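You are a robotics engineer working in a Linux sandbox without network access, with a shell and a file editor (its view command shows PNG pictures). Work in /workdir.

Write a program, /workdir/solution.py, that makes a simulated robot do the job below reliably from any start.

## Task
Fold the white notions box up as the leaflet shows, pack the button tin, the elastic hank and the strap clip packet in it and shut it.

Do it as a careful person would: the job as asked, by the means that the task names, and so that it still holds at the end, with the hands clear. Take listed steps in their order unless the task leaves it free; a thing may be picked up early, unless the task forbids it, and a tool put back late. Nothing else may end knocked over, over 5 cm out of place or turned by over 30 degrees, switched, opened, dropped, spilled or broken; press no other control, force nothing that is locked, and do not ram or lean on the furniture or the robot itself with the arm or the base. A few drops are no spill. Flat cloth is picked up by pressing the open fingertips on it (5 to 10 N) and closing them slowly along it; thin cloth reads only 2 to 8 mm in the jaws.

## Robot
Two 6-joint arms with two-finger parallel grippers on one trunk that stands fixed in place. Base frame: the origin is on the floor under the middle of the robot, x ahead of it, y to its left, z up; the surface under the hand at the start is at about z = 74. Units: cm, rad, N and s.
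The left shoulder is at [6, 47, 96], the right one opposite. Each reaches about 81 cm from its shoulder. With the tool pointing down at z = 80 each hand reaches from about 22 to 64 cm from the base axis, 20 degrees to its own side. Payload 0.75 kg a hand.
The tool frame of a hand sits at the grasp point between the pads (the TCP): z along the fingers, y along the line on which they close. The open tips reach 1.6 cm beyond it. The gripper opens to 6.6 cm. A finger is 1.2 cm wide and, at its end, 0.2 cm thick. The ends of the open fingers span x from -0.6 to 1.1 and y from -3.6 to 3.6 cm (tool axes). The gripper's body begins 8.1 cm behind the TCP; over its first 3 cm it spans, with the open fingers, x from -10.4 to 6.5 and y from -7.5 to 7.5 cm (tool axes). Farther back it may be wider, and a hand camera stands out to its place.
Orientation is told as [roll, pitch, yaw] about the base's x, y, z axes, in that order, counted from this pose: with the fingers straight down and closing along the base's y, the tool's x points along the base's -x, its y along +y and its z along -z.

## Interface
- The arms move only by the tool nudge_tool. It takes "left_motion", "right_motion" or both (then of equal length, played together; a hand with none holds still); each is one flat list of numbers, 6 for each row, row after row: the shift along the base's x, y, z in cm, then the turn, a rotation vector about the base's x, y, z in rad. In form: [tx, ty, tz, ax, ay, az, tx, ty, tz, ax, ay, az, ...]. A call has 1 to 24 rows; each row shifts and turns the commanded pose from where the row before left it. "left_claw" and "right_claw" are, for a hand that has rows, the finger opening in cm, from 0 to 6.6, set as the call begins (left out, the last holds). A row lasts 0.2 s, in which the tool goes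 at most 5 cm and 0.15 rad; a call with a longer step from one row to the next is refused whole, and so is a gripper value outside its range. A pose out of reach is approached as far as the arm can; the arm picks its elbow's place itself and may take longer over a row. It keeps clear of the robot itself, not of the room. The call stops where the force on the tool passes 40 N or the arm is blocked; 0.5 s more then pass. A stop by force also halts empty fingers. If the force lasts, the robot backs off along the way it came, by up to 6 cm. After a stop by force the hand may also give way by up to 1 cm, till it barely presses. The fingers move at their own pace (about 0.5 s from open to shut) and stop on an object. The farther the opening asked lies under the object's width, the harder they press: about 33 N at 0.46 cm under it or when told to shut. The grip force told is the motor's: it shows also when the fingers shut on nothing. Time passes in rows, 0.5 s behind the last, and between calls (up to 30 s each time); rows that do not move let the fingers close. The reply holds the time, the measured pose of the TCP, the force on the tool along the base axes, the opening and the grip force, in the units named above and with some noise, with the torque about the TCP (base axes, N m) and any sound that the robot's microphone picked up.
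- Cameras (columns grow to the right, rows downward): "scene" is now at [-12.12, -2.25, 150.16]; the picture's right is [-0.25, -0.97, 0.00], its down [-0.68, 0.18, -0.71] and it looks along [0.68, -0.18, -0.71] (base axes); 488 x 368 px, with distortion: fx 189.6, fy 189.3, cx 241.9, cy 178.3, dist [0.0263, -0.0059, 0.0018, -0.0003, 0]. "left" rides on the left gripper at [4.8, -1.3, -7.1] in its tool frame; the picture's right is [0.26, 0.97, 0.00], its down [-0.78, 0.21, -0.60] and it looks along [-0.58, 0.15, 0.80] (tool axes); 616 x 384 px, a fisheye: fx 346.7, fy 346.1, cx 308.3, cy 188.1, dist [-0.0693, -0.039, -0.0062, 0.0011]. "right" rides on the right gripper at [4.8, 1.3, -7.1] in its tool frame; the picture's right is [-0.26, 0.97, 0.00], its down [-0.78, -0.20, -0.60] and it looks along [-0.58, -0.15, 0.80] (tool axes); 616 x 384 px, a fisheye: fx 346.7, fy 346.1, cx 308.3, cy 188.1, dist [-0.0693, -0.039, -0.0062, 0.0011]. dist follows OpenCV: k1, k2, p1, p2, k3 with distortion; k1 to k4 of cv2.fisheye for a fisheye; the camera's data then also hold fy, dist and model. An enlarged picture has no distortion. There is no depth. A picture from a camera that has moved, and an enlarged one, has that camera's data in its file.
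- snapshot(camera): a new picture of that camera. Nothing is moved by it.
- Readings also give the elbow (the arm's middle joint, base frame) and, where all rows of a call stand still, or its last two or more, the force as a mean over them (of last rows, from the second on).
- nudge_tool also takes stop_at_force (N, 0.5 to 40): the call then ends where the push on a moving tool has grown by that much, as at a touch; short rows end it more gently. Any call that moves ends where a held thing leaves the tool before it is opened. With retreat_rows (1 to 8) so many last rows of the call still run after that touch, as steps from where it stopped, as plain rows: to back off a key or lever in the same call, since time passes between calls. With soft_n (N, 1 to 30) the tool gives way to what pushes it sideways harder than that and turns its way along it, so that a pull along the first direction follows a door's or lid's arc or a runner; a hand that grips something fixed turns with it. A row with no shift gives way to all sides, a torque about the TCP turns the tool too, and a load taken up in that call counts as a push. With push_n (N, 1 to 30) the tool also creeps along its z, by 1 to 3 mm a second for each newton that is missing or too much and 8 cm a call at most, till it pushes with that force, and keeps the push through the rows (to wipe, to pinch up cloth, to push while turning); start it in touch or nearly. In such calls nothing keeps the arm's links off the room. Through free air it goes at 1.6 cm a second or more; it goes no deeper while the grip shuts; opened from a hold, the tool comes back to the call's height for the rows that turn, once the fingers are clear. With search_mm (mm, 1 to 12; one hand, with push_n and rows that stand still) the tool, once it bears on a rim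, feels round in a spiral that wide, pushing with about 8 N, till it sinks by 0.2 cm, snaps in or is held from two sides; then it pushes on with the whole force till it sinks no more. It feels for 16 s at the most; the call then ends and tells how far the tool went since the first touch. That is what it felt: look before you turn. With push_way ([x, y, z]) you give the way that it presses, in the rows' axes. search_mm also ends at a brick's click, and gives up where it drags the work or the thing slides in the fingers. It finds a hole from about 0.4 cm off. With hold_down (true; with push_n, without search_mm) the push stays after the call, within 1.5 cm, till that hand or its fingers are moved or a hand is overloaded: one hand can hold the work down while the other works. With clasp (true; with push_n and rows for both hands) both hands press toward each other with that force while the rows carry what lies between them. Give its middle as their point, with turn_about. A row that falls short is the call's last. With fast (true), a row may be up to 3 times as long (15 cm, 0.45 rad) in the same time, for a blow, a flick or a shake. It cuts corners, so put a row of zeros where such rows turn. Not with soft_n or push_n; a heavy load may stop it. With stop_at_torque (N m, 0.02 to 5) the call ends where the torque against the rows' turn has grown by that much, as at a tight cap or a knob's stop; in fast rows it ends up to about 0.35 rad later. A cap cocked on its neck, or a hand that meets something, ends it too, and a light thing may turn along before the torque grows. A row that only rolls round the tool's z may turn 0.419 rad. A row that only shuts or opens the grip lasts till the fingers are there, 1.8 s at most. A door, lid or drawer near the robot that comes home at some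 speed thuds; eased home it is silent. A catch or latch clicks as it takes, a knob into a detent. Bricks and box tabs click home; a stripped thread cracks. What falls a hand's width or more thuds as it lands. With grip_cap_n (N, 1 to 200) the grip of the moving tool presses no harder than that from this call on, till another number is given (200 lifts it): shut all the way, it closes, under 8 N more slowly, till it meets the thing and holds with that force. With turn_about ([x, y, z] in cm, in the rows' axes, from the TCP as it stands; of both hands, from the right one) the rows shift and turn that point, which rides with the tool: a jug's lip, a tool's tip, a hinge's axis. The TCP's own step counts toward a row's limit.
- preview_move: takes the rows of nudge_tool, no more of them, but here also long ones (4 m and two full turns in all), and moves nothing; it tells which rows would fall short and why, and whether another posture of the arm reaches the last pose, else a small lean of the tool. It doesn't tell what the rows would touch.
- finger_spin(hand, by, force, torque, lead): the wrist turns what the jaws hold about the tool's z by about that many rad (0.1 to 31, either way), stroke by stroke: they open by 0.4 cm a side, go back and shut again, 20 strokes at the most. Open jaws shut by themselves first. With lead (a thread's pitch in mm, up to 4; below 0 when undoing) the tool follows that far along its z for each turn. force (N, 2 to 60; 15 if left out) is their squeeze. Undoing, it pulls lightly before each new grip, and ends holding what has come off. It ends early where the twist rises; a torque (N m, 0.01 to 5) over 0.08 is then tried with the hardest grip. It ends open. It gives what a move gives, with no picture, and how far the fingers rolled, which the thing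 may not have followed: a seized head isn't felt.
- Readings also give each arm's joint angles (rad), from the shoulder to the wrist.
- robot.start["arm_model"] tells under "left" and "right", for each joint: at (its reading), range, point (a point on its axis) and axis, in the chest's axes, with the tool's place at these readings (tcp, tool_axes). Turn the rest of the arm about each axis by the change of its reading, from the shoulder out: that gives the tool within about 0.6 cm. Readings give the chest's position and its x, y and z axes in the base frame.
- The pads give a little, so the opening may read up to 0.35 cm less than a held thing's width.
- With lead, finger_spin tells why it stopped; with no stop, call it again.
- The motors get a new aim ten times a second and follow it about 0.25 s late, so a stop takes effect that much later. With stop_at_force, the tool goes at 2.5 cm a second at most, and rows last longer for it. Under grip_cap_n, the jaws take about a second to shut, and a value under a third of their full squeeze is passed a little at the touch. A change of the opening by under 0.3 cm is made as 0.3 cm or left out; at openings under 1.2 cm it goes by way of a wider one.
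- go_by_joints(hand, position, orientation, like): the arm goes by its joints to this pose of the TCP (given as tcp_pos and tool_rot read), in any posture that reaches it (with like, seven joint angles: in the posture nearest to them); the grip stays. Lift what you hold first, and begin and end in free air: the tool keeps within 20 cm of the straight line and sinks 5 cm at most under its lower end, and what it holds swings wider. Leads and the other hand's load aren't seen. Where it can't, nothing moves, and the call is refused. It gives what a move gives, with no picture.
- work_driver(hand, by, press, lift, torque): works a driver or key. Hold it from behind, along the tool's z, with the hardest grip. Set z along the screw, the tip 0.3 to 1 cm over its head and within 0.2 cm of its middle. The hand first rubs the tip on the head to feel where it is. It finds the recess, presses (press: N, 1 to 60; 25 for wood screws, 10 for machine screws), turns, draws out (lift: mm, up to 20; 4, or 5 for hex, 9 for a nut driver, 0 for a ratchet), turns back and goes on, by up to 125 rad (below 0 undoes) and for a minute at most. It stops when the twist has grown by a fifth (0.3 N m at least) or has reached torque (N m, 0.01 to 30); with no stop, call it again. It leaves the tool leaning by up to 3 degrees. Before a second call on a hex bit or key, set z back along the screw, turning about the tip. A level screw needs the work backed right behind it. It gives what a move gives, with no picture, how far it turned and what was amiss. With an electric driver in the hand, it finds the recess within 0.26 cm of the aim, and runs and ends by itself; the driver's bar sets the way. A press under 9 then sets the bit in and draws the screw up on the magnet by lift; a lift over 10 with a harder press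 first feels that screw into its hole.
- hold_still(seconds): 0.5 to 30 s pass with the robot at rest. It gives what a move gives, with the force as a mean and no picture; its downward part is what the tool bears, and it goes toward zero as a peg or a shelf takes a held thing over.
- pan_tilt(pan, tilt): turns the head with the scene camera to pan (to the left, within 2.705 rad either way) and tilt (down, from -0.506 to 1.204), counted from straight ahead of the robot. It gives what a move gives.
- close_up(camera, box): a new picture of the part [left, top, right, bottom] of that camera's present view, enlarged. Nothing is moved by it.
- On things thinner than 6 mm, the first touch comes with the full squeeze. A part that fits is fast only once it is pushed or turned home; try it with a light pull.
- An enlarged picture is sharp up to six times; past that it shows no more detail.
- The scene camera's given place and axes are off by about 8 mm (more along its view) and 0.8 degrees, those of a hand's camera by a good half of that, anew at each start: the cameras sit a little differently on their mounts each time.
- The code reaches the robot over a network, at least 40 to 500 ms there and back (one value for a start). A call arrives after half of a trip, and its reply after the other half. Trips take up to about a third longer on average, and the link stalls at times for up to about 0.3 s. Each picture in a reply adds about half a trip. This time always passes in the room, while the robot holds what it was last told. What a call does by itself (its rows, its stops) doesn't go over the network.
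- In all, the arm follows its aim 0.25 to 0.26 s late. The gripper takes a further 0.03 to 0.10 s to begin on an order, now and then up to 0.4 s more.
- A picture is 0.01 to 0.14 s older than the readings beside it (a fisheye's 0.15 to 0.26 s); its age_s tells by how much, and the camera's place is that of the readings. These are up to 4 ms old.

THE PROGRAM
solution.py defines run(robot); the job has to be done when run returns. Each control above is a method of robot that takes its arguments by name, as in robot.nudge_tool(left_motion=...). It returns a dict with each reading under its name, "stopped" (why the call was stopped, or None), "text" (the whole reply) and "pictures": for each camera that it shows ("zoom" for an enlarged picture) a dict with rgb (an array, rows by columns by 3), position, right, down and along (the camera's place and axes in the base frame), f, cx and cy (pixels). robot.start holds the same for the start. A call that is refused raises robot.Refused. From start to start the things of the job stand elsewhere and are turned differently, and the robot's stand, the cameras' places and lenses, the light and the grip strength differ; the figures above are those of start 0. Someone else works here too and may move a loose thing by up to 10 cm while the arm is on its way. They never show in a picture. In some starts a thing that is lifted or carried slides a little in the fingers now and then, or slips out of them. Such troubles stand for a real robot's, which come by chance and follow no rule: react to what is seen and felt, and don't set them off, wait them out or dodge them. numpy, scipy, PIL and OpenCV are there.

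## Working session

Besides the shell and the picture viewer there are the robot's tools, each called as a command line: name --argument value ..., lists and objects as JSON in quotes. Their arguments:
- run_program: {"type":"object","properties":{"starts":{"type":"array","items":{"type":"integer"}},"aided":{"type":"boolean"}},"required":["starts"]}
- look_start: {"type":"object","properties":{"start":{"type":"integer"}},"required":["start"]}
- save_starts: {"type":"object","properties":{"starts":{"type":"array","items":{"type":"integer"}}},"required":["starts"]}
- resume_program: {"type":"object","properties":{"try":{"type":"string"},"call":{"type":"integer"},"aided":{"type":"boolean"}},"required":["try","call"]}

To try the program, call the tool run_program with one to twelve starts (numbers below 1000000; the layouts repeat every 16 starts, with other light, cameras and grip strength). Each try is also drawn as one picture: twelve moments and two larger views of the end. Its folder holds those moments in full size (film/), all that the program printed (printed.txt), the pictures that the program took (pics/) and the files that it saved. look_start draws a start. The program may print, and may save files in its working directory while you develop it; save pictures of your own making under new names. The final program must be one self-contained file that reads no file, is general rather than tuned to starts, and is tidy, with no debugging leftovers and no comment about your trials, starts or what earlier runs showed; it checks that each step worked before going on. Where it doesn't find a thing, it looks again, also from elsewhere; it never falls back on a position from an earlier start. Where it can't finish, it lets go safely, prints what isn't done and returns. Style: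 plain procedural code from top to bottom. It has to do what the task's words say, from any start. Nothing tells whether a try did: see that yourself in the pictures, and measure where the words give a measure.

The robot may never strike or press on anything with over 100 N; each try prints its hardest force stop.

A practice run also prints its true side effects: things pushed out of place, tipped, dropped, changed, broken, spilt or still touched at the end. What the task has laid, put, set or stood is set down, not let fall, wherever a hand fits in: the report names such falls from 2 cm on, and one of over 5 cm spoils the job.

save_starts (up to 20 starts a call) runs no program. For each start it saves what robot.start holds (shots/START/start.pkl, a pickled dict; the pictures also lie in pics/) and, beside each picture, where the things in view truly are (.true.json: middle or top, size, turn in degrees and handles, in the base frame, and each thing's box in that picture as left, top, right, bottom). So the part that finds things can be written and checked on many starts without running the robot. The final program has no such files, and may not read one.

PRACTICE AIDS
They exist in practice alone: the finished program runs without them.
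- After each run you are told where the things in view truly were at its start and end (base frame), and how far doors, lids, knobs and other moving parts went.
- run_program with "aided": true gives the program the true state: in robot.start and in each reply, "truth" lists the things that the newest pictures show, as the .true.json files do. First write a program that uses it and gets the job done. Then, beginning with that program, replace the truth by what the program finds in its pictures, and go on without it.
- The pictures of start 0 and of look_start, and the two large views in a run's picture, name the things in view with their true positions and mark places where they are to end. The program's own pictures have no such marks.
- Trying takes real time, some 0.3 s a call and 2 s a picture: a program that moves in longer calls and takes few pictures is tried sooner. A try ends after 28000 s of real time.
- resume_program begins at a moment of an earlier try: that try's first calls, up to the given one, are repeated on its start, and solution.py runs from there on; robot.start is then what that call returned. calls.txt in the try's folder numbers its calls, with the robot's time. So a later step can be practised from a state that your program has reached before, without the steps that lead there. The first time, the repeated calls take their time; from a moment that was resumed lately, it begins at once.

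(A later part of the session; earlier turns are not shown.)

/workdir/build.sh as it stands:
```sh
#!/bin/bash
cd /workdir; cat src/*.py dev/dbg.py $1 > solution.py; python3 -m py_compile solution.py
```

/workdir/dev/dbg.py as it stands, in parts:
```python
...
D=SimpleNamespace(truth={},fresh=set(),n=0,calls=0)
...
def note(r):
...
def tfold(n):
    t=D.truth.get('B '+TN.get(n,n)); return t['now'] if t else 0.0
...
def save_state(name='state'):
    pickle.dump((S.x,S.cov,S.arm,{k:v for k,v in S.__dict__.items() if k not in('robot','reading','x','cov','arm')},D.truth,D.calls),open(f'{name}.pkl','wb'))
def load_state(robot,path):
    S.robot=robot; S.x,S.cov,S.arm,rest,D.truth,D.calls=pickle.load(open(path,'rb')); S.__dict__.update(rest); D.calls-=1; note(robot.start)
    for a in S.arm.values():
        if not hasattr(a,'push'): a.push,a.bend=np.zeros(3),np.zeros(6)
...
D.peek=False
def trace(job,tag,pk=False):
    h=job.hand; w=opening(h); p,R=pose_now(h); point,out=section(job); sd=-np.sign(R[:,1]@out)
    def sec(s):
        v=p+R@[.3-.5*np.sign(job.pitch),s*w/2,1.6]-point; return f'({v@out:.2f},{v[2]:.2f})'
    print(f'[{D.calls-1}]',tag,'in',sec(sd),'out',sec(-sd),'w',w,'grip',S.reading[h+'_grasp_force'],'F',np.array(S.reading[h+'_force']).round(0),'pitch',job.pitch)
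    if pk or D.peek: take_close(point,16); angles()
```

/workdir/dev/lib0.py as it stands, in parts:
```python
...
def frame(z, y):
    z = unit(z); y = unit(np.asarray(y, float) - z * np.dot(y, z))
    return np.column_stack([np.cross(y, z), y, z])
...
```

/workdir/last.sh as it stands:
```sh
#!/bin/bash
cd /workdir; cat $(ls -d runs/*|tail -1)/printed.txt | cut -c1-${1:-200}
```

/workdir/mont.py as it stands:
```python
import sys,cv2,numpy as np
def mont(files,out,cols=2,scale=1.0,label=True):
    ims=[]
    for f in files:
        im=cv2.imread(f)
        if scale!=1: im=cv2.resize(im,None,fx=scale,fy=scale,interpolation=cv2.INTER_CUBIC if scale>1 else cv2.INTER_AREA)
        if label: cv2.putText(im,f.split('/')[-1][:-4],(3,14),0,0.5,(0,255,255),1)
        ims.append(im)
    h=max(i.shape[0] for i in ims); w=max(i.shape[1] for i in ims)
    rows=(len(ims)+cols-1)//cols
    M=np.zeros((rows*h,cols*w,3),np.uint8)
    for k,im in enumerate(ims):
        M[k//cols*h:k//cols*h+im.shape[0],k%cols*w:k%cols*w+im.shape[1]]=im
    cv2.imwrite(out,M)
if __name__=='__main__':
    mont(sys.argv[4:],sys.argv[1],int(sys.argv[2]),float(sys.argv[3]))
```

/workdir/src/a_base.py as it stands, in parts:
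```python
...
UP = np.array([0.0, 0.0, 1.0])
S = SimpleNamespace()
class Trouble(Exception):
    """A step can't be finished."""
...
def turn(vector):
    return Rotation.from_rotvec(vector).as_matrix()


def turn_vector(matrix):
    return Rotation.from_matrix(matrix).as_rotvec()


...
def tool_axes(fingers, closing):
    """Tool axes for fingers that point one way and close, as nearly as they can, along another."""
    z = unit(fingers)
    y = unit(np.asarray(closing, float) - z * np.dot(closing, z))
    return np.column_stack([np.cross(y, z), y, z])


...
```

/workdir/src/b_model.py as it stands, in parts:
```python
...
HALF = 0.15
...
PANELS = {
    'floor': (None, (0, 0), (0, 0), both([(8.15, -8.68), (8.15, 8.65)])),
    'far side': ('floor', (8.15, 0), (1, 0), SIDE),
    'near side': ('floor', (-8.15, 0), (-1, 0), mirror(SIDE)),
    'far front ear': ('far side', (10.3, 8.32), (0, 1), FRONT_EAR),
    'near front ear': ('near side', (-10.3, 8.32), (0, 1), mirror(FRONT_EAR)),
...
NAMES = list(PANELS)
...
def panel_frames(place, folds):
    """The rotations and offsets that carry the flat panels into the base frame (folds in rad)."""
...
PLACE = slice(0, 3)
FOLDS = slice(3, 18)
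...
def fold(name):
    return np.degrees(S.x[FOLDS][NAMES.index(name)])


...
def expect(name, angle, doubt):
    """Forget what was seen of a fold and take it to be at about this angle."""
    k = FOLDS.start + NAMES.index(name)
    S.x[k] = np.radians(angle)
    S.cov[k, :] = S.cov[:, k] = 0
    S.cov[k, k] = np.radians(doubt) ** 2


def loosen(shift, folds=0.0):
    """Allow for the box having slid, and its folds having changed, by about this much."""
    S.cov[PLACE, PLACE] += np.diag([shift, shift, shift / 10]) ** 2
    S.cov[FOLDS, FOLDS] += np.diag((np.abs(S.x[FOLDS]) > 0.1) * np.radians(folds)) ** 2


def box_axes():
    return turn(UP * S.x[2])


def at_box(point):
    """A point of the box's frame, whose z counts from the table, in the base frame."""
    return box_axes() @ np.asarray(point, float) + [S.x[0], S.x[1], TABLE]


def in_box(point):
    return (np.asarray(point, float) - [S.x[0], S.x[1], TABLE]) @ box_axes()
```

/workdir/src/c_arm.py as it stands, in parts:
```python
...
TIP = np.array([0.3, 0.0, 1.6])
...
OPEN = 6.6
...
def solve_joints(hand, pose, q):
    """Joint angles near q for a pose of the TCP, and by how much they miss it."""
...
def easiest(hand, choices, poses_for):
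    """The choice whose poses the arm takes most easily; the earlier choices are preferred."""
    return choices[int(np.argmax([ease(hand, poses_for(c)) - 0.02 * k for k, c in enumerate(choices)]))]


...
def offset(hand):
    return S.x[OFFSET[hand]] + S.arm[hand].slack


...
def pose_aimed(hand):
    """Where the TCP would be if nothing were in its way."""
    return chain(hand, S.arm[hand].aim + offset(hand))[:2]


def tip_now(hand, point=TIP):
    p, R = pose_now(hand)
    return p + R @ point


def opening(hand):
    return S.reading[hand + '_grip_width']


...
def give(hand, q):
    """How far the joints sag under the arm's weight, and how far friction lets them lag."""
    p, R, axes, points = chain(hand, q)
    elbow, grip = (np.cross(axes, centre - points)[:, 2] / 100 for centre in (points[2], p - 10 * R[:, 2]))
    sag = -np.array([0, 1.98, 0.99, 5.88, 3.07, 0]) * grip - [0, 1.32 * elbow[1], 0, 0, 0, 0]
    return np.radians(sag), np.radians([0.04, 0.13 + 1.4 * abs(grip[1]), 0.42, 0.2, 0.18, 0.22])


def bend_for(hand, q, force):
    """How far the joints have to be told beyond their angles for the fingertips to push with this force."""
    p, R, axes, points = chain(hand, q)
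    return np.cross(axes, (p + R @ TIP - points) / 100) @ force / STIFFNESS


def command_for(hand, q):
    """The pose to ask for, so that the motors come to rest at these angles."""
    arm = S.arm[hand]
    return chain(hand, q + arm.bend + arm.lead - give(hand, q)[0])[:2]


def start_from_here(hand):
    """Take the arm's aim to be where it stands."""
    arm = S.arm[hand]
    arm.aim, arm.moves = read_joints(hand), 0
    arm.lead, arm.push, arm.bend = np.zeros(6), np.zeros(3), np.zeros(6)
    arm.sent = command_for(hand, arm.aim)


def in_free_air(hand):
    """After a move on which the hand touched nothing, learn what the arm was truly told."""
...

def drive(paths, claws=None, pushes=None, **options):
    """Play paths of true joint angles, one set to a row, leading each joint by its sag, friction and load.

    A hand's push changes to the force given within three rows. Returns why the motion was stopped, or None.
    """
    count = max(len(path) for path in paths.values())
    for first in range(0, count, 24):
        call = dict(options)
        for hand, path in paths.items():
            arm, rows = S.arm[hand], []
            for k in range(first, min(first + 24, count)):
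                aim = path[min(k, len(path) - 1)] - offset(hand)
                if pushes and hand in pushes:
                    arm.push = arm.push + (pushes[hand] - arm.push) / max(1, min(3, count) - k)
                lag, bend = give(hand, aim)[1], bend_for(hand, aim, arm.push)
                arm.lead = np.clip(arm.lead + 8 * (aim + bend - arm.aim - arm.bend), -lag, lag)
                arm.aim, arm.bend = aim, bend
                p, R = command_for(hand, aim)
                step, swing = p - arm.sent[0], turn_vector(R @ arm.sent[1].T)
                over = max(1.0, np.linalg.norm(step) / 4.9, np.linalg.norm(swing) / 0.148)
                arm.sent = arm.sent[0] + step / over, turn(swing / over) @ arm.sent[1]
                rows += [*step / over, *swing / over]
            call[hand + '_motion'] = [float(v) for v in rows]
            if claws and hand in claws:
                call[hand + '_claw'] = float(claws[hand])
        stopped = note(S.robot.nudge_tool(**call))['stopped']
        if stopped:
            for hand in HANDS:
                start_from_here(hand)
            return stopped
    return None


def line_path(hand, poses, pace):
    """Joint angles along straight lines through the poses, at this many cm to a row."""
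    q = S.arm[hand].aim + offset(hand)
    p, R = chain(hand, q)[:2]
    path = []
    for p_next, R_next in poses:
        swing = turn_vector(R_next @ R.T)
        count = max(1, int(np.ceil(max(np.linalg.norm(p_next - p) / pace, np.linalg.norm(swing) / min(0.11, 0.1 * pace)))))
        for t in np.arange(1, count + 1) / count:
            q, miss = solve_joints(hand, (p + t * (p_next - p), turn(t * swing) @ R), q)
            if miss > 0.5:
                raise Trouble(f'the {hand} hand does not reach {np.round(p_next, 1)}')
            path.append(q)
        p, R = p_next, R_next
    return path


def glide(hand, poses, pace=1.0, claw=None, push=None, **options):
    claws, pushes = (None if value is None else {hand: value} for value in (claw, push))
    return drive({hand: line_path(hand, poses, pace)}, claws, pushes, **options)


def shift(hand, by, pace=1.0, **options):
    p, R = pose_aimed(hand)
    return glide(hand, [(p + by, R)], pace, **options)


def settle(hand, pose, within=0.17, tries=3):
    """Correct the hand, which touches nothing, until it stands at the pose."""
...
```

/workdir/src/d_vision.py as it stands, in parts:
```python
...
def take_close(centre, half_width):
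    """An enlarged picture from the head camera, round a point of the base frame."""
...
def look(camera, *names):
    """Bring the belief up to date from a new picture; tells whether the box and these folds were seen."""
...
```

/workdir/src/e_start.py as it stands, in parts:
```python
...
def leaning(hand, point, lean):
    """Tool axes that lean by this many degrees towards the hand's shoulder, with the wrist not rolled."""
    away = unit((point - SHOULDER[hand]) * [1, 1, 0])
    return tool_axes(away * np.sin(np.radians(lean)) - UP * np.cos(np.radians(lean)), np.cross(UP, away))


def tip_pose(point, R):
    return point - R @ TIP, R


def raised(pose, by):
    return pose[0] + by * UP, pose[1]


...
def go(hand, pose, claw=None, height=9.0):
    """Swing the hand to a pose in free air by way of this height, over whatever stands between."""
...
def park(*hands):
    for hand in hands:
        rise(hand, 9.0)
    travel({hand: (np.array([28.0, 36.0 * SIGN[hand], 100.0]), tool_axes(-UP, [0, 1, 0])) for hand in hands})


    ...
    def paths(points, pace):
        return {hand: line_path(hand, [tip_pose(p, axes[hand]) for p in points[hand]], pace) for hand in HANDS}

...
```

```bash
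cd /workdir; mkdir -p old; cp src/f_crease.py old/f_crease_onehand.py
python3 - <<'E'
import re
s=open('src/c_arm.py').read()
old=s[s.index("def drive("):s.index("def line_path(")]
new='''def drive(paths, claws=None, pushes=None, **options):
    """Play paths of true joint angles, one set to a row, leading each joint by its sag, friction and load.

    A hand's push is given row by row, or as one force that is reached within three rows.
    Returns why the motion was stopped, or None.
    """
    count = max(len(path) for path in paths.values())
    forces = {}
    for hand in paths:
        now, goal = S.arm[hand].push, (pushes or {}).get(hand, S.arm[hand].push)
        ramp = np.minimum(1, np.arange(1, count + 1) / min(3, count))
        forces[hand] = goal if np.ndim(goal) == 2 else now + np.outer(ramp, goal - now)
    for first in range(0, count, 24):
        call = dict(options)
        for hand, path in paths.items():
            arm, rows = S.arm[hand], []
            for k in range(first, min(first + 24, count)):
                aim, arm.push = path[min(k, len(path) - 1)] - offset(hand), forces[hand][min(k, len(forces[hand]) - 1)]
                lag, bend = give(hand, aim)[1], bend_for(hand, aim, arm.push)
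                arm.lead = np.clip(arm.lead + 8 * (aim + bend - arm.aim - arm.bend), -lag, lag)
                arm.aim, arm.bend = aim, bend
                p, R = command_for(hand, aim)
                step, swing = p - arm.sent[0], turn_vector(R @ arm.sent[1].T)
                over = max(1.0, np.linalg.norm(step) / 4.9, np.linalg.norm(swing) / 0.148)
                arm.sent = arm.sent[0] + step / over, turn(swing / over) @ arm.sent[1]
                rows += [*step / over, *swing / over]
            call[hand + '_motion'] = [float(v) for v in rows]
            if claws and hand in claws:
                call[hand + '_claw'] = float(claws[hand])
        stopped = note(S.robot.nudge_tool(**call))['stopped']
        if stopped:
            for hand in paths:
                start_from_here(hand)
            return stopped
    return None


'''
s=s.replace(old,new)
s=s.replace('''def shift(hand, by''','''def follow(hand, steps, claw=None, **options):
    """Play poses, one to a row, each with the force that the fingertips are to push with there."""
    q, path = S.arm[hand].aim + offset(hand), []
    for pose, _ in steps:
        q, miss = solve_joints(hand, pose, q)
        if miss > 0.5:
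            raise Trouble(f'the {hand} hand does not reach {np.round(pose[0], 1)}')
        path.append(q)
    forces = np.array([force for _, force in steps])
    return drive({hand: path}, None if claw is None else {hand: claw}, {hand: forces}, **options)


def shift(hand, by''')
open('src/c_arm.py','w').write(s)
E
cat > src/f_crease.py <<'E'
# ---------------------------------------------------------------- holding the card down

def frames_now():
    return panel_frames(S.x[PLACE], S.x[FOLDS])


def on_panel(name, point):
    """Where a point of the flat blank, given with its height over the card's middle, now is."""
    Rs, ts = frames_now()
    return Rs[NAMES.index(name)] @ np.asarray(point, float) + ts[NAMES.index(name)]


def hold_down(hand, spot, force=15.0):
    """Press the shut fingertips on a spot of the card that lies on the table, leaning clear of the other hand."""
    point = at_box([*spot, 2 * HALF])
    R = easiest(hand, [leaning(hand, point, lean) for lean in (25, 32, 18, 40)], lambda R: [tip_pose(point, R)])
    go(hand, tip_pose(point + 1.5 * UP, R), 0.0)
    settle(hand, tip_pose(point + 1.5 * UP, R), 0.3)
    glide(hand, [tip_pose(point + 0.2 * UP, R)], 0.7)
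    glide(hand, [tip_pose(point + 0.2 * UP, R)] * 4, push=-force * UP)


def let_up(hand):
    glide(hand, [pose_aimed(hand)] * 3 + [raised(pose_aimed(hand), 3.0)], 1.5, push=0)
    in_free_air(hand)


# ---------------------------------------------------------------- folding a panel up

KEPT_AT_ONCE, KEPT = 0.5, 0.6
CREASE_STIFFNESS = 0.38


def crease_job(hand, name, at, reach, closing):
    """The hand meets the crease at this point and closes this way; the edge that it pushes lies that far out."""
    return SimpleNamespace(hand=hand, name=name, at=np.array(at), reach=reach, closing=closing, pitch=0)


def section(job):
    """Where the hand meets a crease, on the table, and the level way out across it."""
    return at_box([*job.at, 0]), box_axes() @ np.r_[PANELS[job.name][2], 0.0]


def ray(angle):
    return np.array([np.cos(np.radians(angle)), np.sin(np.radians(angle))])


def on_face(length, angle):
    """A point on a panel's outer face in the section across its crease: outwards, and up from the table."""
    return np.array([0, HALF]) + length * ray(angle) + HALF * ray(angle - 90)


def finger_corner(job, width=OPEN):
    """The lowest corner of the outer finger's pad, in the tool frame."""
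    side = np.sign(np.dot(job.closing, PANELS[job.name][2]))
    return np.array([TIP[0] - 0.5 * np.sign(job.pitch), side * width / 2, TIP[2]])


def finger_pose(job, place, roll=-8.0, width=OPEN):
    """The pose with the outer fingertip at a place of the section and the hand rolled inwards about the crease."""
    point, out = section(job)
    R = tool_axes(-UP, box_axes() @ np.r_[job.closing, 0.0]) @ turn([0, np.radians(job.pitch), 0])
    R = turn(np.cross(out, UP) * np.radians(roll)) @ R
    return point + place[0] * out + place[1] * UP - R @ finger_corner(job, width), R


def finger_place(job):
    """Where in the section the outer fingertip is."""
    point, out = section(job)
    off = tip_now(job.hand, finger_corner(job, opening(job.hand))) - point
    return np.array([off @ out, off[2]])


def arc_step(job, start, angle):
    """The fingertip's place, and its push, for a panel that stood at the start angle and is now at this one.

    The pad first takes the panel's edge along by friction; the fingertip then gets under the panel's face.
    """
    first = min(1.1, on_face(job.reach, start)[1])
    under = np.interp(angle, [45, 80], [first, 1.1])
    edge, face = on_face(job.reach, angle) - [0, under], on_face(job.reach - 1.1, angle)
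    share = np.interp(angle, [70, 90], [0, 1])
    torque = CREASE_STIFFNESS * (angle - max(start, KEPT_AT_ONCE * angle))
    force = torque / (job.reach - 1.1 * share) * ray(angle + 90) - np.interp(angle, [30, 90], [5, 1]) * ray(angle)
    return edge + share * (face - edge), force


def play(job, steps):
    out = section(job)[1]
    return follow(job.hand, [(finger_pose(job, place), force[0] * out + force[1] * UP) for place, force in steps])


def sweep(job, goal):
    """Fold a panel to the goal with the outer finger, keep it there till the crease has set, and let it go."""
    hand, start = job.hand, fold(job.name)
    place, force = arc_step(job, start, start)
    outside = place + [0.9, 0]
    glide(hand, [finger_pose(job, [outside[0], 6.0]), finger_pose(job, outside + [0, 1.0])], 1.5, OPEN)
    in_free_air(hand)
    settle(hand, finger_pose(job, outside + [0, 1.0]))
    down = np.array([0, -2.0 if start < 12 else 0.0])
    play(job, [(outside + [0, 0.5], 0 * down)] + [(outside, down)] * 2 + [((outside + place) / 2, down), (place, down)]
         + [(place, down + force * share) for share in (0.5, 1, 1)])
    trace(job, 'at edge')
    angles = np.linspace(start, goal, int((goal - start) / 6) + 2)[1:]
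    for part in (np.array_split(angles, 6) if D.peek else [angles]):
        play(job, [arc_step(job, start, angle) for angle in part])
        trace(job, f'to {part[-1]:.0f} {arc_step(job, start, part[-1])}')
    note(S.robot.hold_still(seconds=12))
    trace(job, 'held', True)
    rest = KEPT * goal
    play(job, [arc_step(job, rest, angle) for angle in np.linspace(goal, rest, 6)])
    clear = on_face(job.reach, rest - 25)
    glide(hand, [finger_pose(job, clear), finger_pose(job, [clear[0], 6.0])], 1.5, push=0)
    in_free_air(hand)


def look_at_crease(job, *names):
    """See a crease from over it or, failing that, from higher up."""
    for height, roll in ((6.0, -8), (10.0, 8), (15.0, -12)):
        if height > 6:
            glide(job.hand, [finger_pose(job, [3.0, height], roll)], 2.0)
        if look(job.hand, *names):
            return
    raise Trouble(f'the {job.name} is not to be seen')


def crease(job, least, goal):
    """Fold a panel so far beyond upright that it springs back to no less than the least angle."""
    job.pitch = easiest(job.hand, [-16, -24, -8, -32], lambda pitch: [
        finger_pose(SimpleNamespace(**{**vars(job), 'pitch': pitch}), place)
        for place in ([job.reach + 1, 6.0], [job.reach + 1, 0.0], [0.0, 3.0], [-3.0, 1.0])])
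    go(job.hand, finger_pose(job, [job.reach + 0.9, 6.0]), OPEN)
    loosen(0.3)
    look_at_crease(job)
    for _ in range(4):
        sweep(job, goal)
        expect(job.name, KEPT * goal, 15)
        loosen(0.5)
        look_at_crease(job, job.name)
        if fold(job.name) >= least:
            return
        if fold(job.name) > 60:
            goal += (least + 4 - fold(job.name)) / KEPT
    raise Trouble(f'the {job.name} does not stay folded')
E
python3 - <<'E'
s=open('/workdir/dev/dbg.py').read()
s=s[:s.index("def trace(")]+'''def trace(job,tag,pk=False):
    h=job.hand; o='right' if h=='left' else 'left'
    print(f'[{D.calls-1}]',tag,'tip',finger_place(job),'F',np.array(S.reading[h+'_force']).round(0),'holder',in_box(tip_now(o)),np.array(S.reading[o+'_force']).round(0),'pitch',job.pitch)
    if pk or D.peek: take_close(section(job)[0],16); angles()
'''
open('/workdir/dev/dbg.py','w').write(s)
E
cat > dev/e17.py <<'E'
def run(robot):
    load_state(robot,'/workdir/runs/030_start10/state.pkl')
    D.peek=True
    hold_down('right',(0,-5.5))
    crease(crease_job('left','near side',(-8.15,5),4.2,(1,0)),82,148)
    crease(crease_job('left','far side',(8.15,5),4.2,(1,0)),82,148)
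    park('left')
    save_state(); print('saved at',D.calls-1)
E
./build.sh dev/e17.py
```

```text
(no output)
```

resume_program --try "030_start10" --call 45 --aided true

```text
start 10: the program crashed; ended at 112 s after 32 calls; force stops 0; side effects: notions box is still touched; picture: runs/032_start10/film.png
truly, at the start (base frame, cm): white notions box middle [40.4, 8.5, 74.1], turned 180.0 degrees; button tin middle [33.7, 36.0, 75.0], turned -88.0 degrees; white notions box inside top [40.4, 8.3, 74.3], turned 180.0 degrees; elastic hank middle [44.0, 38.2, 74.9], turned -96.0 degrees; strap clip packet middle [42.7, -33.1, 75.0], turned -77.0 degrees; white notions box inner wall middle [40.4, 24.2, 74.1], turned to 0.0 degrees (shut 90.0, open 0.0); white notions box wall top middle [40.4, 21.8, 74.1], turned to -0.0 degrees (shut 90.0, open 0.0); white notions box front wall middle [40.4, 19.3, 74.1], turned to -0.0 degrees (shut 90.0, open 0.0); white notions box right front ear middle [30.1, 19.5, 74.1], turned to -0.0 degrees (shut 90.0, open 0.0); white notions box left front ear middle [50.7, 19.5, 74.1], turned to -0.0 degrees (shut 90.0, open 0.0); white notions box right back ear middle [30.1, -2.3, 74.1], turned to 0.0 degrees (shut 90.0, open 0.0); white notions box right side middle [30.1, 8.5, 74.1], turned to 0.0 degrees (shut 90.0, open 0.0); white notions box right lid wing middle [31.0, -12.9, 74.1], turned to 0.0 degrees (shut 90.0, open 0.0); white notions box back wall middle [40.4, -2.4, 74.1], turned to -0.0 degrees (shut 90.0, open 0.0); white notions box lid middle [40.4, -12.7, 74.1], turned to 0.0 degrees (shut 90.0, open 0.0); white notions box left side middle [50.7, 8.4, 74.1], turned to 0.0 degrees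 (shut 90.0, open 0.0)
truly, at the end (base frame, cm): white notions box middle [38.4, 3.4, 74.1], turned 180.0 degrees; button tin middle [33.7, 36.0, 75.0], turned -88.0 degrees; white notions box inside top [38.4, 3.2, 74.3], turned 180.0 degrees; elastic hank middle [44.0, 38.2, 74.9], turned -96.0 degrees; strap clip packet middle [42.7, -33.1, 75.0], turned -77.0 degrees; white notions box back wall middle [38.3, -7.5, 74.1], turned to 0.1 degrees (shut 90.0, open 0.0); white notions box right back ear middle [28.0, -7.3, 74.2], turned to 0.1 degrees (shut 90.0, open 0.0); white notions box left back ear middle [48.6, -7.4, 74.2], turned to 0.2 degrees (shut 90.0, open 0.0); white notions box right side middle [28.1, 3.4, 74.2], turned to 0.3 degrees (shut 90.0, open 0.0); white notions box left side middle [48.7, 3.3, 74.2], turned to 0.2 degrees (shut 90.0, open 0.0); white notions box lid middle [38.3, -17.8, 74.2], turned to -0.1 degrees (shut 90.0, open 0.0); white notions box front wall middle [38.4, 14.2, 74.2], turned to 0.0 degrees (shut 90.0, open 0.0); white notions box right lid wing middle [28.9, -18.0, 74.2], turned to 0.1 degrees (shut 90.0, open 0.0); white notions box left lid wing middle [47.6, -18.1, 74.2], turned to 0.1 degrees (shut 90.0, open 0.0); white notions box right front ear middle [28.1, 14.5, 74.2], turned to 0.0 degrees (shut 90.0, open 0.0); white notions box wall top middle [38.4, 16.7, 74.2], turned to -0.0 degrees (shut 90.0, open 0.0)
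truly, parts that move: white notions box inner wall turns from 90 (shut) to 0 (open) degrees: 0 at the start, 0 to 0 on the way, -0 at the end; white notions box wall top turns from 90 (shut) to 0 (open) degrees: -0 at the start, -0 to -0 on the way, -0 at the end; white notions box front wall turns from 90 (shut) to 0 (open) degrees: -0 at the start, -0 to -0 on the way, 0 at the end; white notions box right front ear turns from 90 (shut) to 0 (open) degrees: -0 at the start, -0 to -0 on the way, 0 at the end; white notions box left front ear turns from 90 (shut) to 0 (open) degrees: -0 at the start, -0 to -0 on the way, 0 at the end; white notions box right back ear turns from 90 (shut) to 0 (open) degrees: 0 at the start, 0 to 0.1 on the way, 0.1 at the end; white notions box right side turns from 90 (shut) to 0 (open) degrees: 0 at the start, 0 to 0.3 on the way, 0.3 at the end; white notions box right lid wing turns from 90 (shut) to 0 (open) degrees: 0 at the start, 0 to 0.1 on the way, 0.1 at the end
 F [-7.  5. -1.] holder [ 0.14 -5.62  0.35] [-0. -0. 17.] pitch -8
[56]   | box [38.4, 3.4, 74.1] 180.0 0
[57] to 30 (array([3.73, 2.1 ]), array([-5.01, -1.3 ])) tip [2.76 2.12] F [ 0. -0. -7.] holder [ 0.14 -5.62  0.35] [-0. -0. 18.] pitch -8
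[58]   | box [38.4, 3.4, 74.1] 180.0 0
[59] to 53 (array([2.64, 3.17]), array([-4.  , -1.32])) tip [1.8  3.21] F [-4.  6. -1.] holder [ 0.14 -5.62  0.35] [ 1.  1. 18.] pitch -8
[60]   | box [38.4, 3.4, 74.1] 180.0 0
[61] to 77 (array([1.01, 3.18]), array([-4.15, -0.96])) tip [0.23 3.24] F [-6.  7.  2.] holder [ 0.13 -5.62  0.35] [ 0. -0. 17.] pitch -8
[62]   | box [38.4, 3.4, 74.1] 180.0 0
[63] to 101 (array([-0.42,  3.22]), array([-5.88, -2.12])) tip [-1.64  3.19] F [-5.  7.  3.] holder [ 0.13 -5.62  0.35] [-0.  1. 18.] pitch -8
[64]   | box [38.4, 3.4, 74.1] 180.0 0
[65] to 124 (array([-1.62,  2.8 ]), array([-5.73, -5.12])) tip [-2.58  2.51] F [-6.  6.  2.] holder [ 0.13 -5.62  0.35] [ 1.  0. 17.] pitch -8
[66]   | box [38.4, 3.4, 74.1] 180.0 0
[67] to 148 (array([-2.55,  1.92]), array([-3.96, -8.22])) tip [-3.06  1.23] F [-6.  7.  2.] holder [ 0.13 -5.62  0.35] [ 1.  0. 19.] pitch -8
[68]   | box [38.4, 3.4, 74.1] 180.0 0
[69] held tip [-3.15  1.22] F [-4.  4.  1.] holder [ 0.12 -5.63  0.35] [ 1.  1. 18.] pitch -8
[70]   | box [38.4, 3.4, 74.1] 180.0 0
[73] POOR FIT left share 0.99 n 156 shows False t 1.0
[73] fit  left share 0.99 n 156 sur 0.7 place [38.33  3.65] -0.7 near_side=89
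      truth [38.4, 3.4] 0.0 
[75] POOR FIT left share 0.99 n 119 shows False t 1.0
[75] fit  left share 0.99 n 119 sur 0.6 place [38.36  3.66] -0.7 near_side=89
      truth [38.4, 3.4] 0.0 
[77] POOR FIT left share 1.00 n 188 shows False t 1.0
[77] fit  left share 1.00 n 188 sur 1.9 place [38.37  3.71] -0.7 near_side=89
      truth [38.4, 3.4] 0.0 
Traceback (most recent call last):
  File "solution.py", line 1167, in run
    crease(crease_job('left','near side',(-8.15,5),4.2,(1,0)),82,148)
    ~~~~~~^^^^^^^^^^^^^^^^^^^^^^^^^^^^^^^^^^^^^^^^^^^^^^^^^^^^^^^^^^^
  File "solution.py", line 1071, in crease
    look_at_crease(job, job.name)
    ~~~~~~~~~~~~~~^^^^^^^^^^^^^^^
  File "solution.py", line 1056, in look_at_crease
    raise Trouble(f'the {job.name} is not to be seen')
<run_path>.Trouble: the near side is not to be seen
```

```bash
cd /workdir; ./last.sh 220 | head -12; ls runs/032_start10/pics | head -40; python3 mont.py tmp/m.png 2 1 runs/032_start10/pics/054_zoom.png runs/032_start10/pics/056_zoom.png 2>&1 | tail -1
```

```text
[52] fit  left share 0.99 n 278 sur 0.7 place [38.28  3.66] -0.4 
      truth [38.3, 3.4] -360.0 
[55] at edge tip [4.07 0.24] F [-7.  5. -1.] holder [ 0.14 -5.62  0.35] [-0. -0. 17.] pitch -8
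[56]   | box [38.4, 3.4, 74.1] 180.0 0
[57] to 30 (array([3.73, 2.1 ]), array([-5.01, -1.3 ])) tip [2.76 2.12] F [ 0. -0. -7.] holder [ 0.14 -5.62  0.35] [-0. -0. 18.] pitch -8
[58]   | box [38.4, 3.4, 74.1] 180.0 0
[59] to 53 (array([2.64, 3.17]), array([-4.  , -1.32])) tip [1.8  3.21] F [-4.  6. -1.] holder [ 0.14 -5.62  0.35] [ 1.  1. 18.] pitch -8
[60]   | box [38.4, 3.4, 74.1] 180.0 0
[61] to 77 (array([1.01, 3.18]), array([-4.15, -0.96])) tip [0.23 3.24] F [-6.  7.  2.] holder [ 0.13 -5.62  0.35] [ 0. -0. 17.] pitch -8
[62]   | box [38.4, 3.4, 74.1] 180.0 0
[63] to 101 (array([-0.42,  3.22]), array([-5.88, -2.12])) tip [-1.64  3.19] F [-5.  7.  3.] holder [ 0.13 -5.62  0.35] [-0.  1. 18.] pitch -8
[64]   | box [38.4, 3.4, 74.1] 180.0 0
065_left.json
065_left.png
070_zoom.json
070_zoom.png
072_zoom.json
072_zoom.png
074_zoom.json
074_zoom.png
076_zoom.json
076_zoom.png
079_zoom.json
079_zoom.png
081_zoom.json
081_zoom.png
083_zoom.json
083_zoom.png
086_zoom.json
086_zoom.png
089_left.json
089_left.png
092_left.json
092_left.png
094_left.json
094_left.png
AttributeError: 'NoneType' object has no attribute 'shape'
```

```bash
cd /workdir; python3 mont.py tmp/m.png 2 1 runs/032_start10/pics/065_left.png runs/032_start10/pics/070_zoom.png 2>&1 | tail -1; cat mont.py
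```

```text
import sys,cv2,numpy as np
def mont(files,out,cols=2,scale=1.0,label=True):
    ims=[]
    for f in files:
        im=cv2.imread(f)
        if scale!=1: im=cv2.resize(im,None,fx=scale,fy=scale,interpolation=cv2.INTER_CUBIC if scale>1 else cv2.INTER_AREA)
        if label: cv2.putText(im,f.split('/')[-1][:-4],(3,14),0,0.5,(0,255,255),1)
        ims.append(im)
    h=max(i.shape[0] for i in ims); w=max(i.shape[1] for i in ims)
    rows=(len(ims)+cols-1)//cols
    M=np.zeros((rows*h,cols*w,3),np.uint8)
    for k,im in enumerate(ims):
        M[k//cols*h:k//cols*h+im.shape[0],k%cols*w:k%cols*w+im.shape[1]]=im
    cv2.imwrite(out,M)
if __name__=='__main__':
    mont(sys.argv[4:],sys.argv[1],int(sys.argv[2]),float(sys.argv[3]))
```

View /workdir/tmp/m.png

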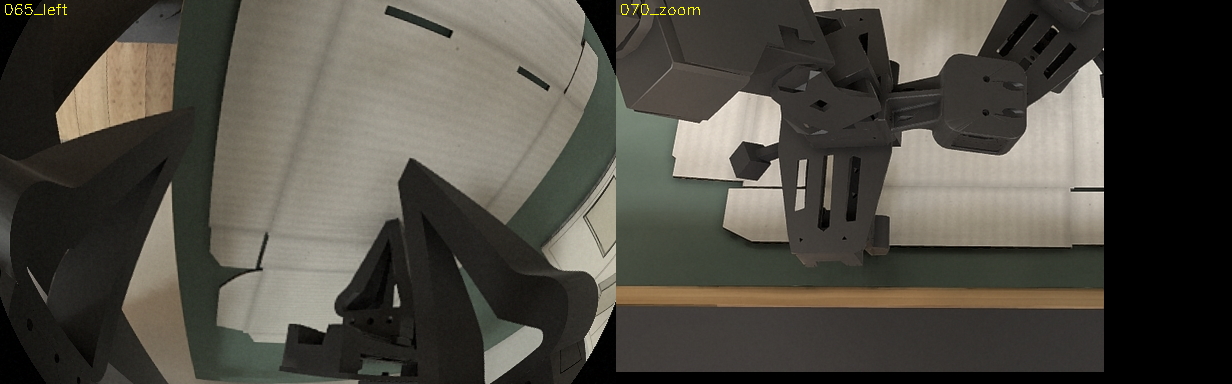

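```bash
cd /workdir; python3 - <<'E'
s=open('src/f_crease.py').read()
s=s.replace('''    down = np.array([0, -2.0 if start < 12 else 0.0])
    play(job, [(outside + [0, 0.5], 0 * down)] + [(outside, down)] * 2 + [((outside + place) / 2, down), (place, down)]
         + [(place, down + force * share) for share in (0.5, 1, 1)])
''','''    down = np.array([0, -6.0 if start < 12 else 0.0])
    play(job, [(outside + [0, 0.5], 0 * down)] + [(outside, down)] * 3)
    trace(job, 'down')
    play(job, [(outside + t * (place - outside), down + t * force) for t in (0.25, 0.5, 0.75, 1, 1, 1)]
         + [(place, down / 2 + force)])
''')
s=s.replace("np.interp(angle, [30, 90], [5, 1])","np.interp(angle, [20, 90], [8, 1])")
open('src/f_crease.py','w').write(s)
E
./build.sh dev/e17.py
```

```text
(no output)
```

resume_program --try "030_start10" --call 45 --aided true

```text
start 10: the program crashed; ended at 113 s after 34 calls; force stops 0; side effects: notions box is still touched; picture: runs/033_start10/film.png
truly, at the start (base frame, cm): white notions box middle [40.4, 8.5, 74.1], turned 180.0 degrees; button tin middle [33.7, 36.0, 75.0], turned -88.0 degrees; white notions box inside top [40.4, 8.3, 74.3], turned 180.0 degrees; elastic hank middle [44.0, 38.2, 74.9], turned -96.0 degrees; strap clip packet middle [42.7, -33.1, 75.0], turned -77.0 degrees; white notions box inner wall middle [40.4, 24.2, 74.1], turned to 0.0 degrees (shut 90.0, open 0.0); white notions box wall top middle [40.4, 21.8, 74.1], turned to -0.0 degrees (shut 90.0, open 0.0); white notions box front wall middle [40.4, 19.3, 74.1], turned to -0.0 degrees (shut 90.0, open 0.0); white notions box right front ear middle [30.1, 19.5, 74.1], turned to -0.0 degrees (shut 90.0, open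 0.0); white notions box left front ear middle [50.7, 19.5, 74.1], turned to -0.0 degrees (shut 90.0, open 0.0); white notions box right back ear middle [30.1, -2.3, 74.1], turned to 0.0 degrees (shut 90.0, open 0.0); white notions box right side middle [30.1, 8.5, 74.1], turned to 0.0 degrees (shut 90.0, open 0.0); white notions box right lid wing middle [31.0, -12.9, 74.1], turned to 0.0 degrees (shut 90.0, open 0.0); white notions box back wall middle [40.4, -2.4, 74.1], turned to -0.0 degrees (shut 90.0, open 0.0); white notions box lid middle [40.4, -12.7, 74.1], turned to 0.0 degrees (shut 90.0, open 0.0); white notions box left side middle [50.7, 8.4, 74.1], turned to 0.0 degrees (shut 90.0, open 0.0)
truly, at the end (base frame, cm): white notions box middle [38.7, 3.2, 74.1], turned 178.0 degrees; button tin middle [33.7, 36.0, 75.0], turned -88.0 degrees; white notions box inside top [38.7, 3.1, 74.3], turned 178.0 degrees; elastic hank middle [44.0, 38.2, 74.9], turned -96.0 degrees; strap clip packet middle [42.7, -33.1, 75.0], turned -77.0 degrees; white notions box back wall middle [38.4, -7.6, 74.1], turned to 0.1 degrees (shut 90.0, open 0.0); white notions box right back ear middle [28.1, -7.2, 74.2], turned to 0.2 degrees (shut 90.0, open 0.0); white notions box left back ear middle [48.7, -7.8, 74.2], turned to 0.2 degrees (shut 90.0, open 0.0); white notions box right side middle [28.3, 3.5, 74.2], turned to 0.7 degrees (shut 90.0, open 0.0); white notions box left side middle [49.0, 3.0, 74.2], turned to 0.2 degrees (shut 90.0, open 0.0); white notions box lid middle [38.1, -17.9, 74.2], turned to -0.1 degrees (shut 90.0, open 0.0); white notions box front wall middle [39.0, 14.1, 74.2], turned to 0.0 degrees (shut 90.0, open 0.0); white notions box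 right lid wing middle [28.7, -17.9, 74.2], turned to 0.1 degrees (shut 90.0, open 0.0); white notions box left lid wing middle [47.4, -18.4, 74.2], turned to 0.1 degrees (shut 90.0, open 0.0); white notions box right front ear middle [28.7, 14.6, 74.2], turned to 0.0 degrees (shut 90.0, open 0.0); white notions box wall top middle [39.0, 16.6, 74.2], turned to -0.0 degrees (shut 90.0, open 0.0)
truly, parts that move: white notions box inner wall turns from 90 (shut) to 0 (open) degrees: 0 at the start, 0 to 0 on the way, -0 at the end; white notions box wall top turns from 90 (shut) to 0 (open) degrees: -0 at the start, -0 to -0 on the way, -0 at the end; white notions box front wall turns from 90 (shut) to 0 (open) degrees: -0 at the start, -0 to -0 on the way, 0 at the end; white notions box right front ear turns from 90 (shut) to 0 (open) degrees: -0 at the start, -0 to 0.1 on the way, 0 at the end; white notions box left front ear turns from 90 (shut) to 0 (open) degrees: -0 at the start, -0 to -0 on the way, 0 at the end; white notions box right back ear turns from 90 (shut) to 0 (open) degrees: 0 at the start, 0 to 0.2 on the way, 0.2 at the end; white notions box right side turns from 90 (shut) to 0 (open) degrees: 0 at the start, 0 to 0.7 on the way, 0.7 at the end; white notions box right lid wing turns from 90 (shut) to 0 (open) degrees: 0 at the start, 0 to 0.1 on the way, 0.1 at the end
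[-4.  1. -4.] holder [ 0.3  -5.72  0.33] [ 3.  3. 17.] pitch -8
[58]   | box [38.7, 3.3, 74.1] 178.0 0
[59] to 30 (array([3.73, 2.1 ]), array([-6.79, -2.31])) tip [2.3  2.04] F [-0.  0. -7.] holder [ 0.3  -5.72  0.34] [ 5.  6. 18.] pitch -8
[60]   | box [38.7, 3.3, 74.1] 178.0 0
[61] to 53 (array([2.64, 3.17]), array([-4.73, -2.31])) tip [1.83 3.1 ] F [-3.  4. -1.] holder [ 0.3  -5.72  0.34] [ 5.  7. 18.] pitch -8
[62]   | box [38.7, 3.3, 74.1] 178.0 0
[63] to 77 (array([1.01, 3.18]), array([-4.25, -1.38])) tip [0.22 3.12] F [-6.  7.  1.] holder [ 0.3  -5.72  0.34] [ 4.  5. 18.] pitch -8
[64]   | box [38.7, 3.3, 74.1] 178.0 0
[65] to 101 (array([-0.42,  3.22]), array([-5.88, -2.12])) tip [-1.56  3.26] F [-7.  7.  2.] holder [ 0.3  -5.72  0.34] [ 4.  5. 18.] pitch -8
[66]   | box [38.7, 3.3, 74.1] 178.0 0
[67] to 124 (array([-1.62,  2.8 ]), array([-5.73, -5.12])) tip [-2.56  2.48] F [-5.  7.  3.] holder [ 0.29 -5.72  0.34] [ 4.  5. 19.] pitch -8
[68]   | box [38.7, 3.3, 74.1] 178.0 0
[69] to 148 (array([-2.55,  1.92]), array([-3.96, -8.22])) tip [-3.    1.18] F [-6.  6.  4.] holder [ 0.29 -5.73  0.34] [ 4.  3. 19.] pitch -8
[70]   | box [38.7, 3.3, 74.1] 178.0 0
[71] held tip [-3.15  1.15] F [-2.  4.  3.] holder [ 0.28 -5.73  0.34] [ 3.  4. 18.] pitch -8
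[72]   | box [38.7, 3.2, 74.1] 178.0 0
[75] POOR FIT left share 1.00 n 172 shows False t 0.9
[75] fit  left share 1.00 n 172 sur 1.1 place [38.57  3.54] -2.0 near_side=89
      truth [38.7, 3.2] -2.0 
[77] POOR FIT left share 1.00 n 123 shows False t 0.9
[77] fit  left share 1.00 n 123 sur 0.8 place [38.64  3.55] -2.0 near_side=89
      truth [38.7, 3.2] -2.0 
[79] POOR FIT left share 0.98 n 177 shows False t 0.9
[79] fit  left share 0.98 n 177 sur 2.3 place [38.63  3.61] -2.1 near_side=89
      truth [38.7, 3.2] -2.0 
Traceback (most recent call last):
  File "solution.py", line 1169, in run
    crease(crease_job('left','near side',(-8.15,5),4.2,(1,0)),82,148)
    ~~~~~~^^^^^^^^^^^^^^^^^^^^^^^^^^^^^^^^^^^^^^^^^^^^^^^^^^^^^^^^^^^
  File "solution.py", line 1073, in crease
    look_at_crease(job, job.name)
    ~~~~~~~~~~~~~~^^^^^^^^^^^^^^^
  File "solution.py", line 1058, in look_at_crease
    raise Trouble(f'the {job.name} is not to be seen')
<run_path>.Trouble: the near side is not to be seen
```

```bash
cd /workdir; ./last.sh 200 | head -26
```

```text
[52] fit  left share 0.99 n 278 sur 0.7 place [38.26  3.67] -0.5 
      truth [38.3, 3.4] -360.0 
[55] down tip [5.22 0.06] F [-2.  4. 14.] holder [ 0.15 -5.58  0.35] [-0.  0. 16.] pitch -8
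[56]   | box [38.3, 3.4, 74.1] -180.0 0
[57] at edge tip [3.66 0.13] F [-4.  1. -4.] holder [ 0.3  -5.72  0.33] [ 3.  3. 17.] pitch -8
[58]   | box [38.7, 3.3, 74.1] 178.0 0
[59] to 30 (array([3.73, 2.1 ]), array([-6.79, -2.31])) tip [2.3  2.04] F [-0.  0. -7.] holder [ 0.3  -5.72  0.34] [ 5.  6. 18.] pitch -8
[60]   | box [38.7, 3.3, 74.1] 178.0 0
[61] to 53 (array([2.64, 3.17]), array([-4.73, -2.31])) tip [1.83 3.1 ] F [-3.  4. -1.] holder [ 0.3  -5.72  0.34] [ 5.  7. 18.] pitch -8
[62]   | box [38.7, 3.3, 74.1] 178.0 0
[63] to 77 (array([1.01, 3.18]), array([-4.25, -1.38])) tip [0.22 3.12] F [-6.  7.  1.] holder [ 0.3  -5.72  0.34] [ 4.  5. 18.] pitch -8
[64]   | box [38.7, 3.3, 74.1] 178.0 0
[65] to 101 (array([-0.42,  3.22]), array([-5.88, -2.12])) tip [-1.56  3.26] F [-7.  7.  2.] holder [ 0.3  -5.72  0.34] [ 4.  5. 18.] pitch -8
[66]   | box [38.7, 3.3, 74.1] 178.0 0
[67] to 124 (array([-1.62,  2.8 ]), array([-5.73, -5.12])) tip [-2.56  2.48] F [-5.  7.  3.] holder [ 0.29 -5.72  0.34] [ 4.  5. 19.] pitch -8
[68]   | box [38.7, 3.3, 74.1] 178.0 0
[69] to 148 (array([-2.55,  1.92]), array([-3.96, -8.22])) tip [-3.    1.18] F [-6.  6.  4.] holder [ 0.29 -5.73  0.34] [ 4.  3. 19.] pitch -8
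[70]   | box [38.7, 3.3, 74.1] 178.0 0
[71] held tip [-3.15  1.15] F [-2.  4.  3.] holder [ 0.28 -5.73  0.34] [ 3.  4. 18.] pitch -8
[72]   | box [38.7, 3.2, 74.1] 178.0 0
[75] POOR FIT left share 1.00 n 172 shows False t 0.9
[75] fit  left share 1.00 n 172 sur 1.1 place [38.57  3.54] -2.0 near_side=89
      truth [38.7, 3.2] -2.0 
[77] POOR FIT left share 1.00 n 123 shows False t 0.9
[77] fit  left share 1.00 n 123 sur 0.8 place [38.64  3.55] -2.0 near_side=89
      truth [38.7, 3.2] -2.0 
```

```bash
cd /workdir; cat > dev/e18.py <<'E'
def run(robot):
    load_state(robot,'/workdir/runs/030_start10/state.pkl')
    D.peek=True
    hold_down('right',(4,-1),22)
    job=crease_job('left','near side',(-8.15,3),4.2,(1,0)); job.pitch=-16
    hand='left'
    go(hand, finger_pose(job, [job.reach + 0.9, 6.0]), OPEN)
    loosen(.3); look(hand)
    for roll,F in ((-8,6),(-25,6),(-8,12)):
        def pl(steps):
            out = section(job)[1]
            return follow(job.hand, [(finger_pose(job, place, roll), force[0] * out + force[1] * UP) for place, force in steps])
        place=np.array([4.2,0]); outside=place+[.7,0]
        glide(hand, [finger_pose(job, [outside[0], 6.0],roll), finger_pose(job, outside + [0, 1.0],roll)], 1.5, OPEN,push=0)
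        in_free_air(hand)
        settle(hand, finger_pose(job, outside + [0, 1.0],roll))
        down=np.array([0,-5.]); force=np.array([-F,0.])
        pl([(outside + [0, 0.5], 0 * down)] + [(outside, down)] * 3); trace(job,f'down roll {roll} F {F}')
        pl([(outside + t * (place - outside), down + t * force) for t in (0.25, 0.5, 0.75, 1, 1, 1)]); trace(job,'edge')
        pl([(place,force)]*2); trace(job,'unpress')
        for z in (.2,.4,.7,1.0,1.5):
            pl([(place+[0,z],force)]); trace(job,z)
        glide(hand, [finger_pose(job, [outside[0], 2.0],roll), finger_pose(job, [outside[0], 6.0],roll)], 1.5, OPEN,push=0); in_free_air(hand)
        trace(job,'away')
        loosen(.5); expect('near side',tfold('near side'),2); look(hand)
        if tfold('near side')>4: break
E
./build.sh dev/e18.py; cat > last.sh <<'E'
#!/bin/bash
cd /workdir; cat $(ls -d runs/*|tail -1)/printed.txt | awk '/^\[[0-9]+\]  .*\| box/ {sub(/^\[[0-9]+\] */,""); printf " >> %s", $0; next} {printf "\n%s", $0}' | cut -c1-${1:-200}; echo
E
```

```text
(no output)
```

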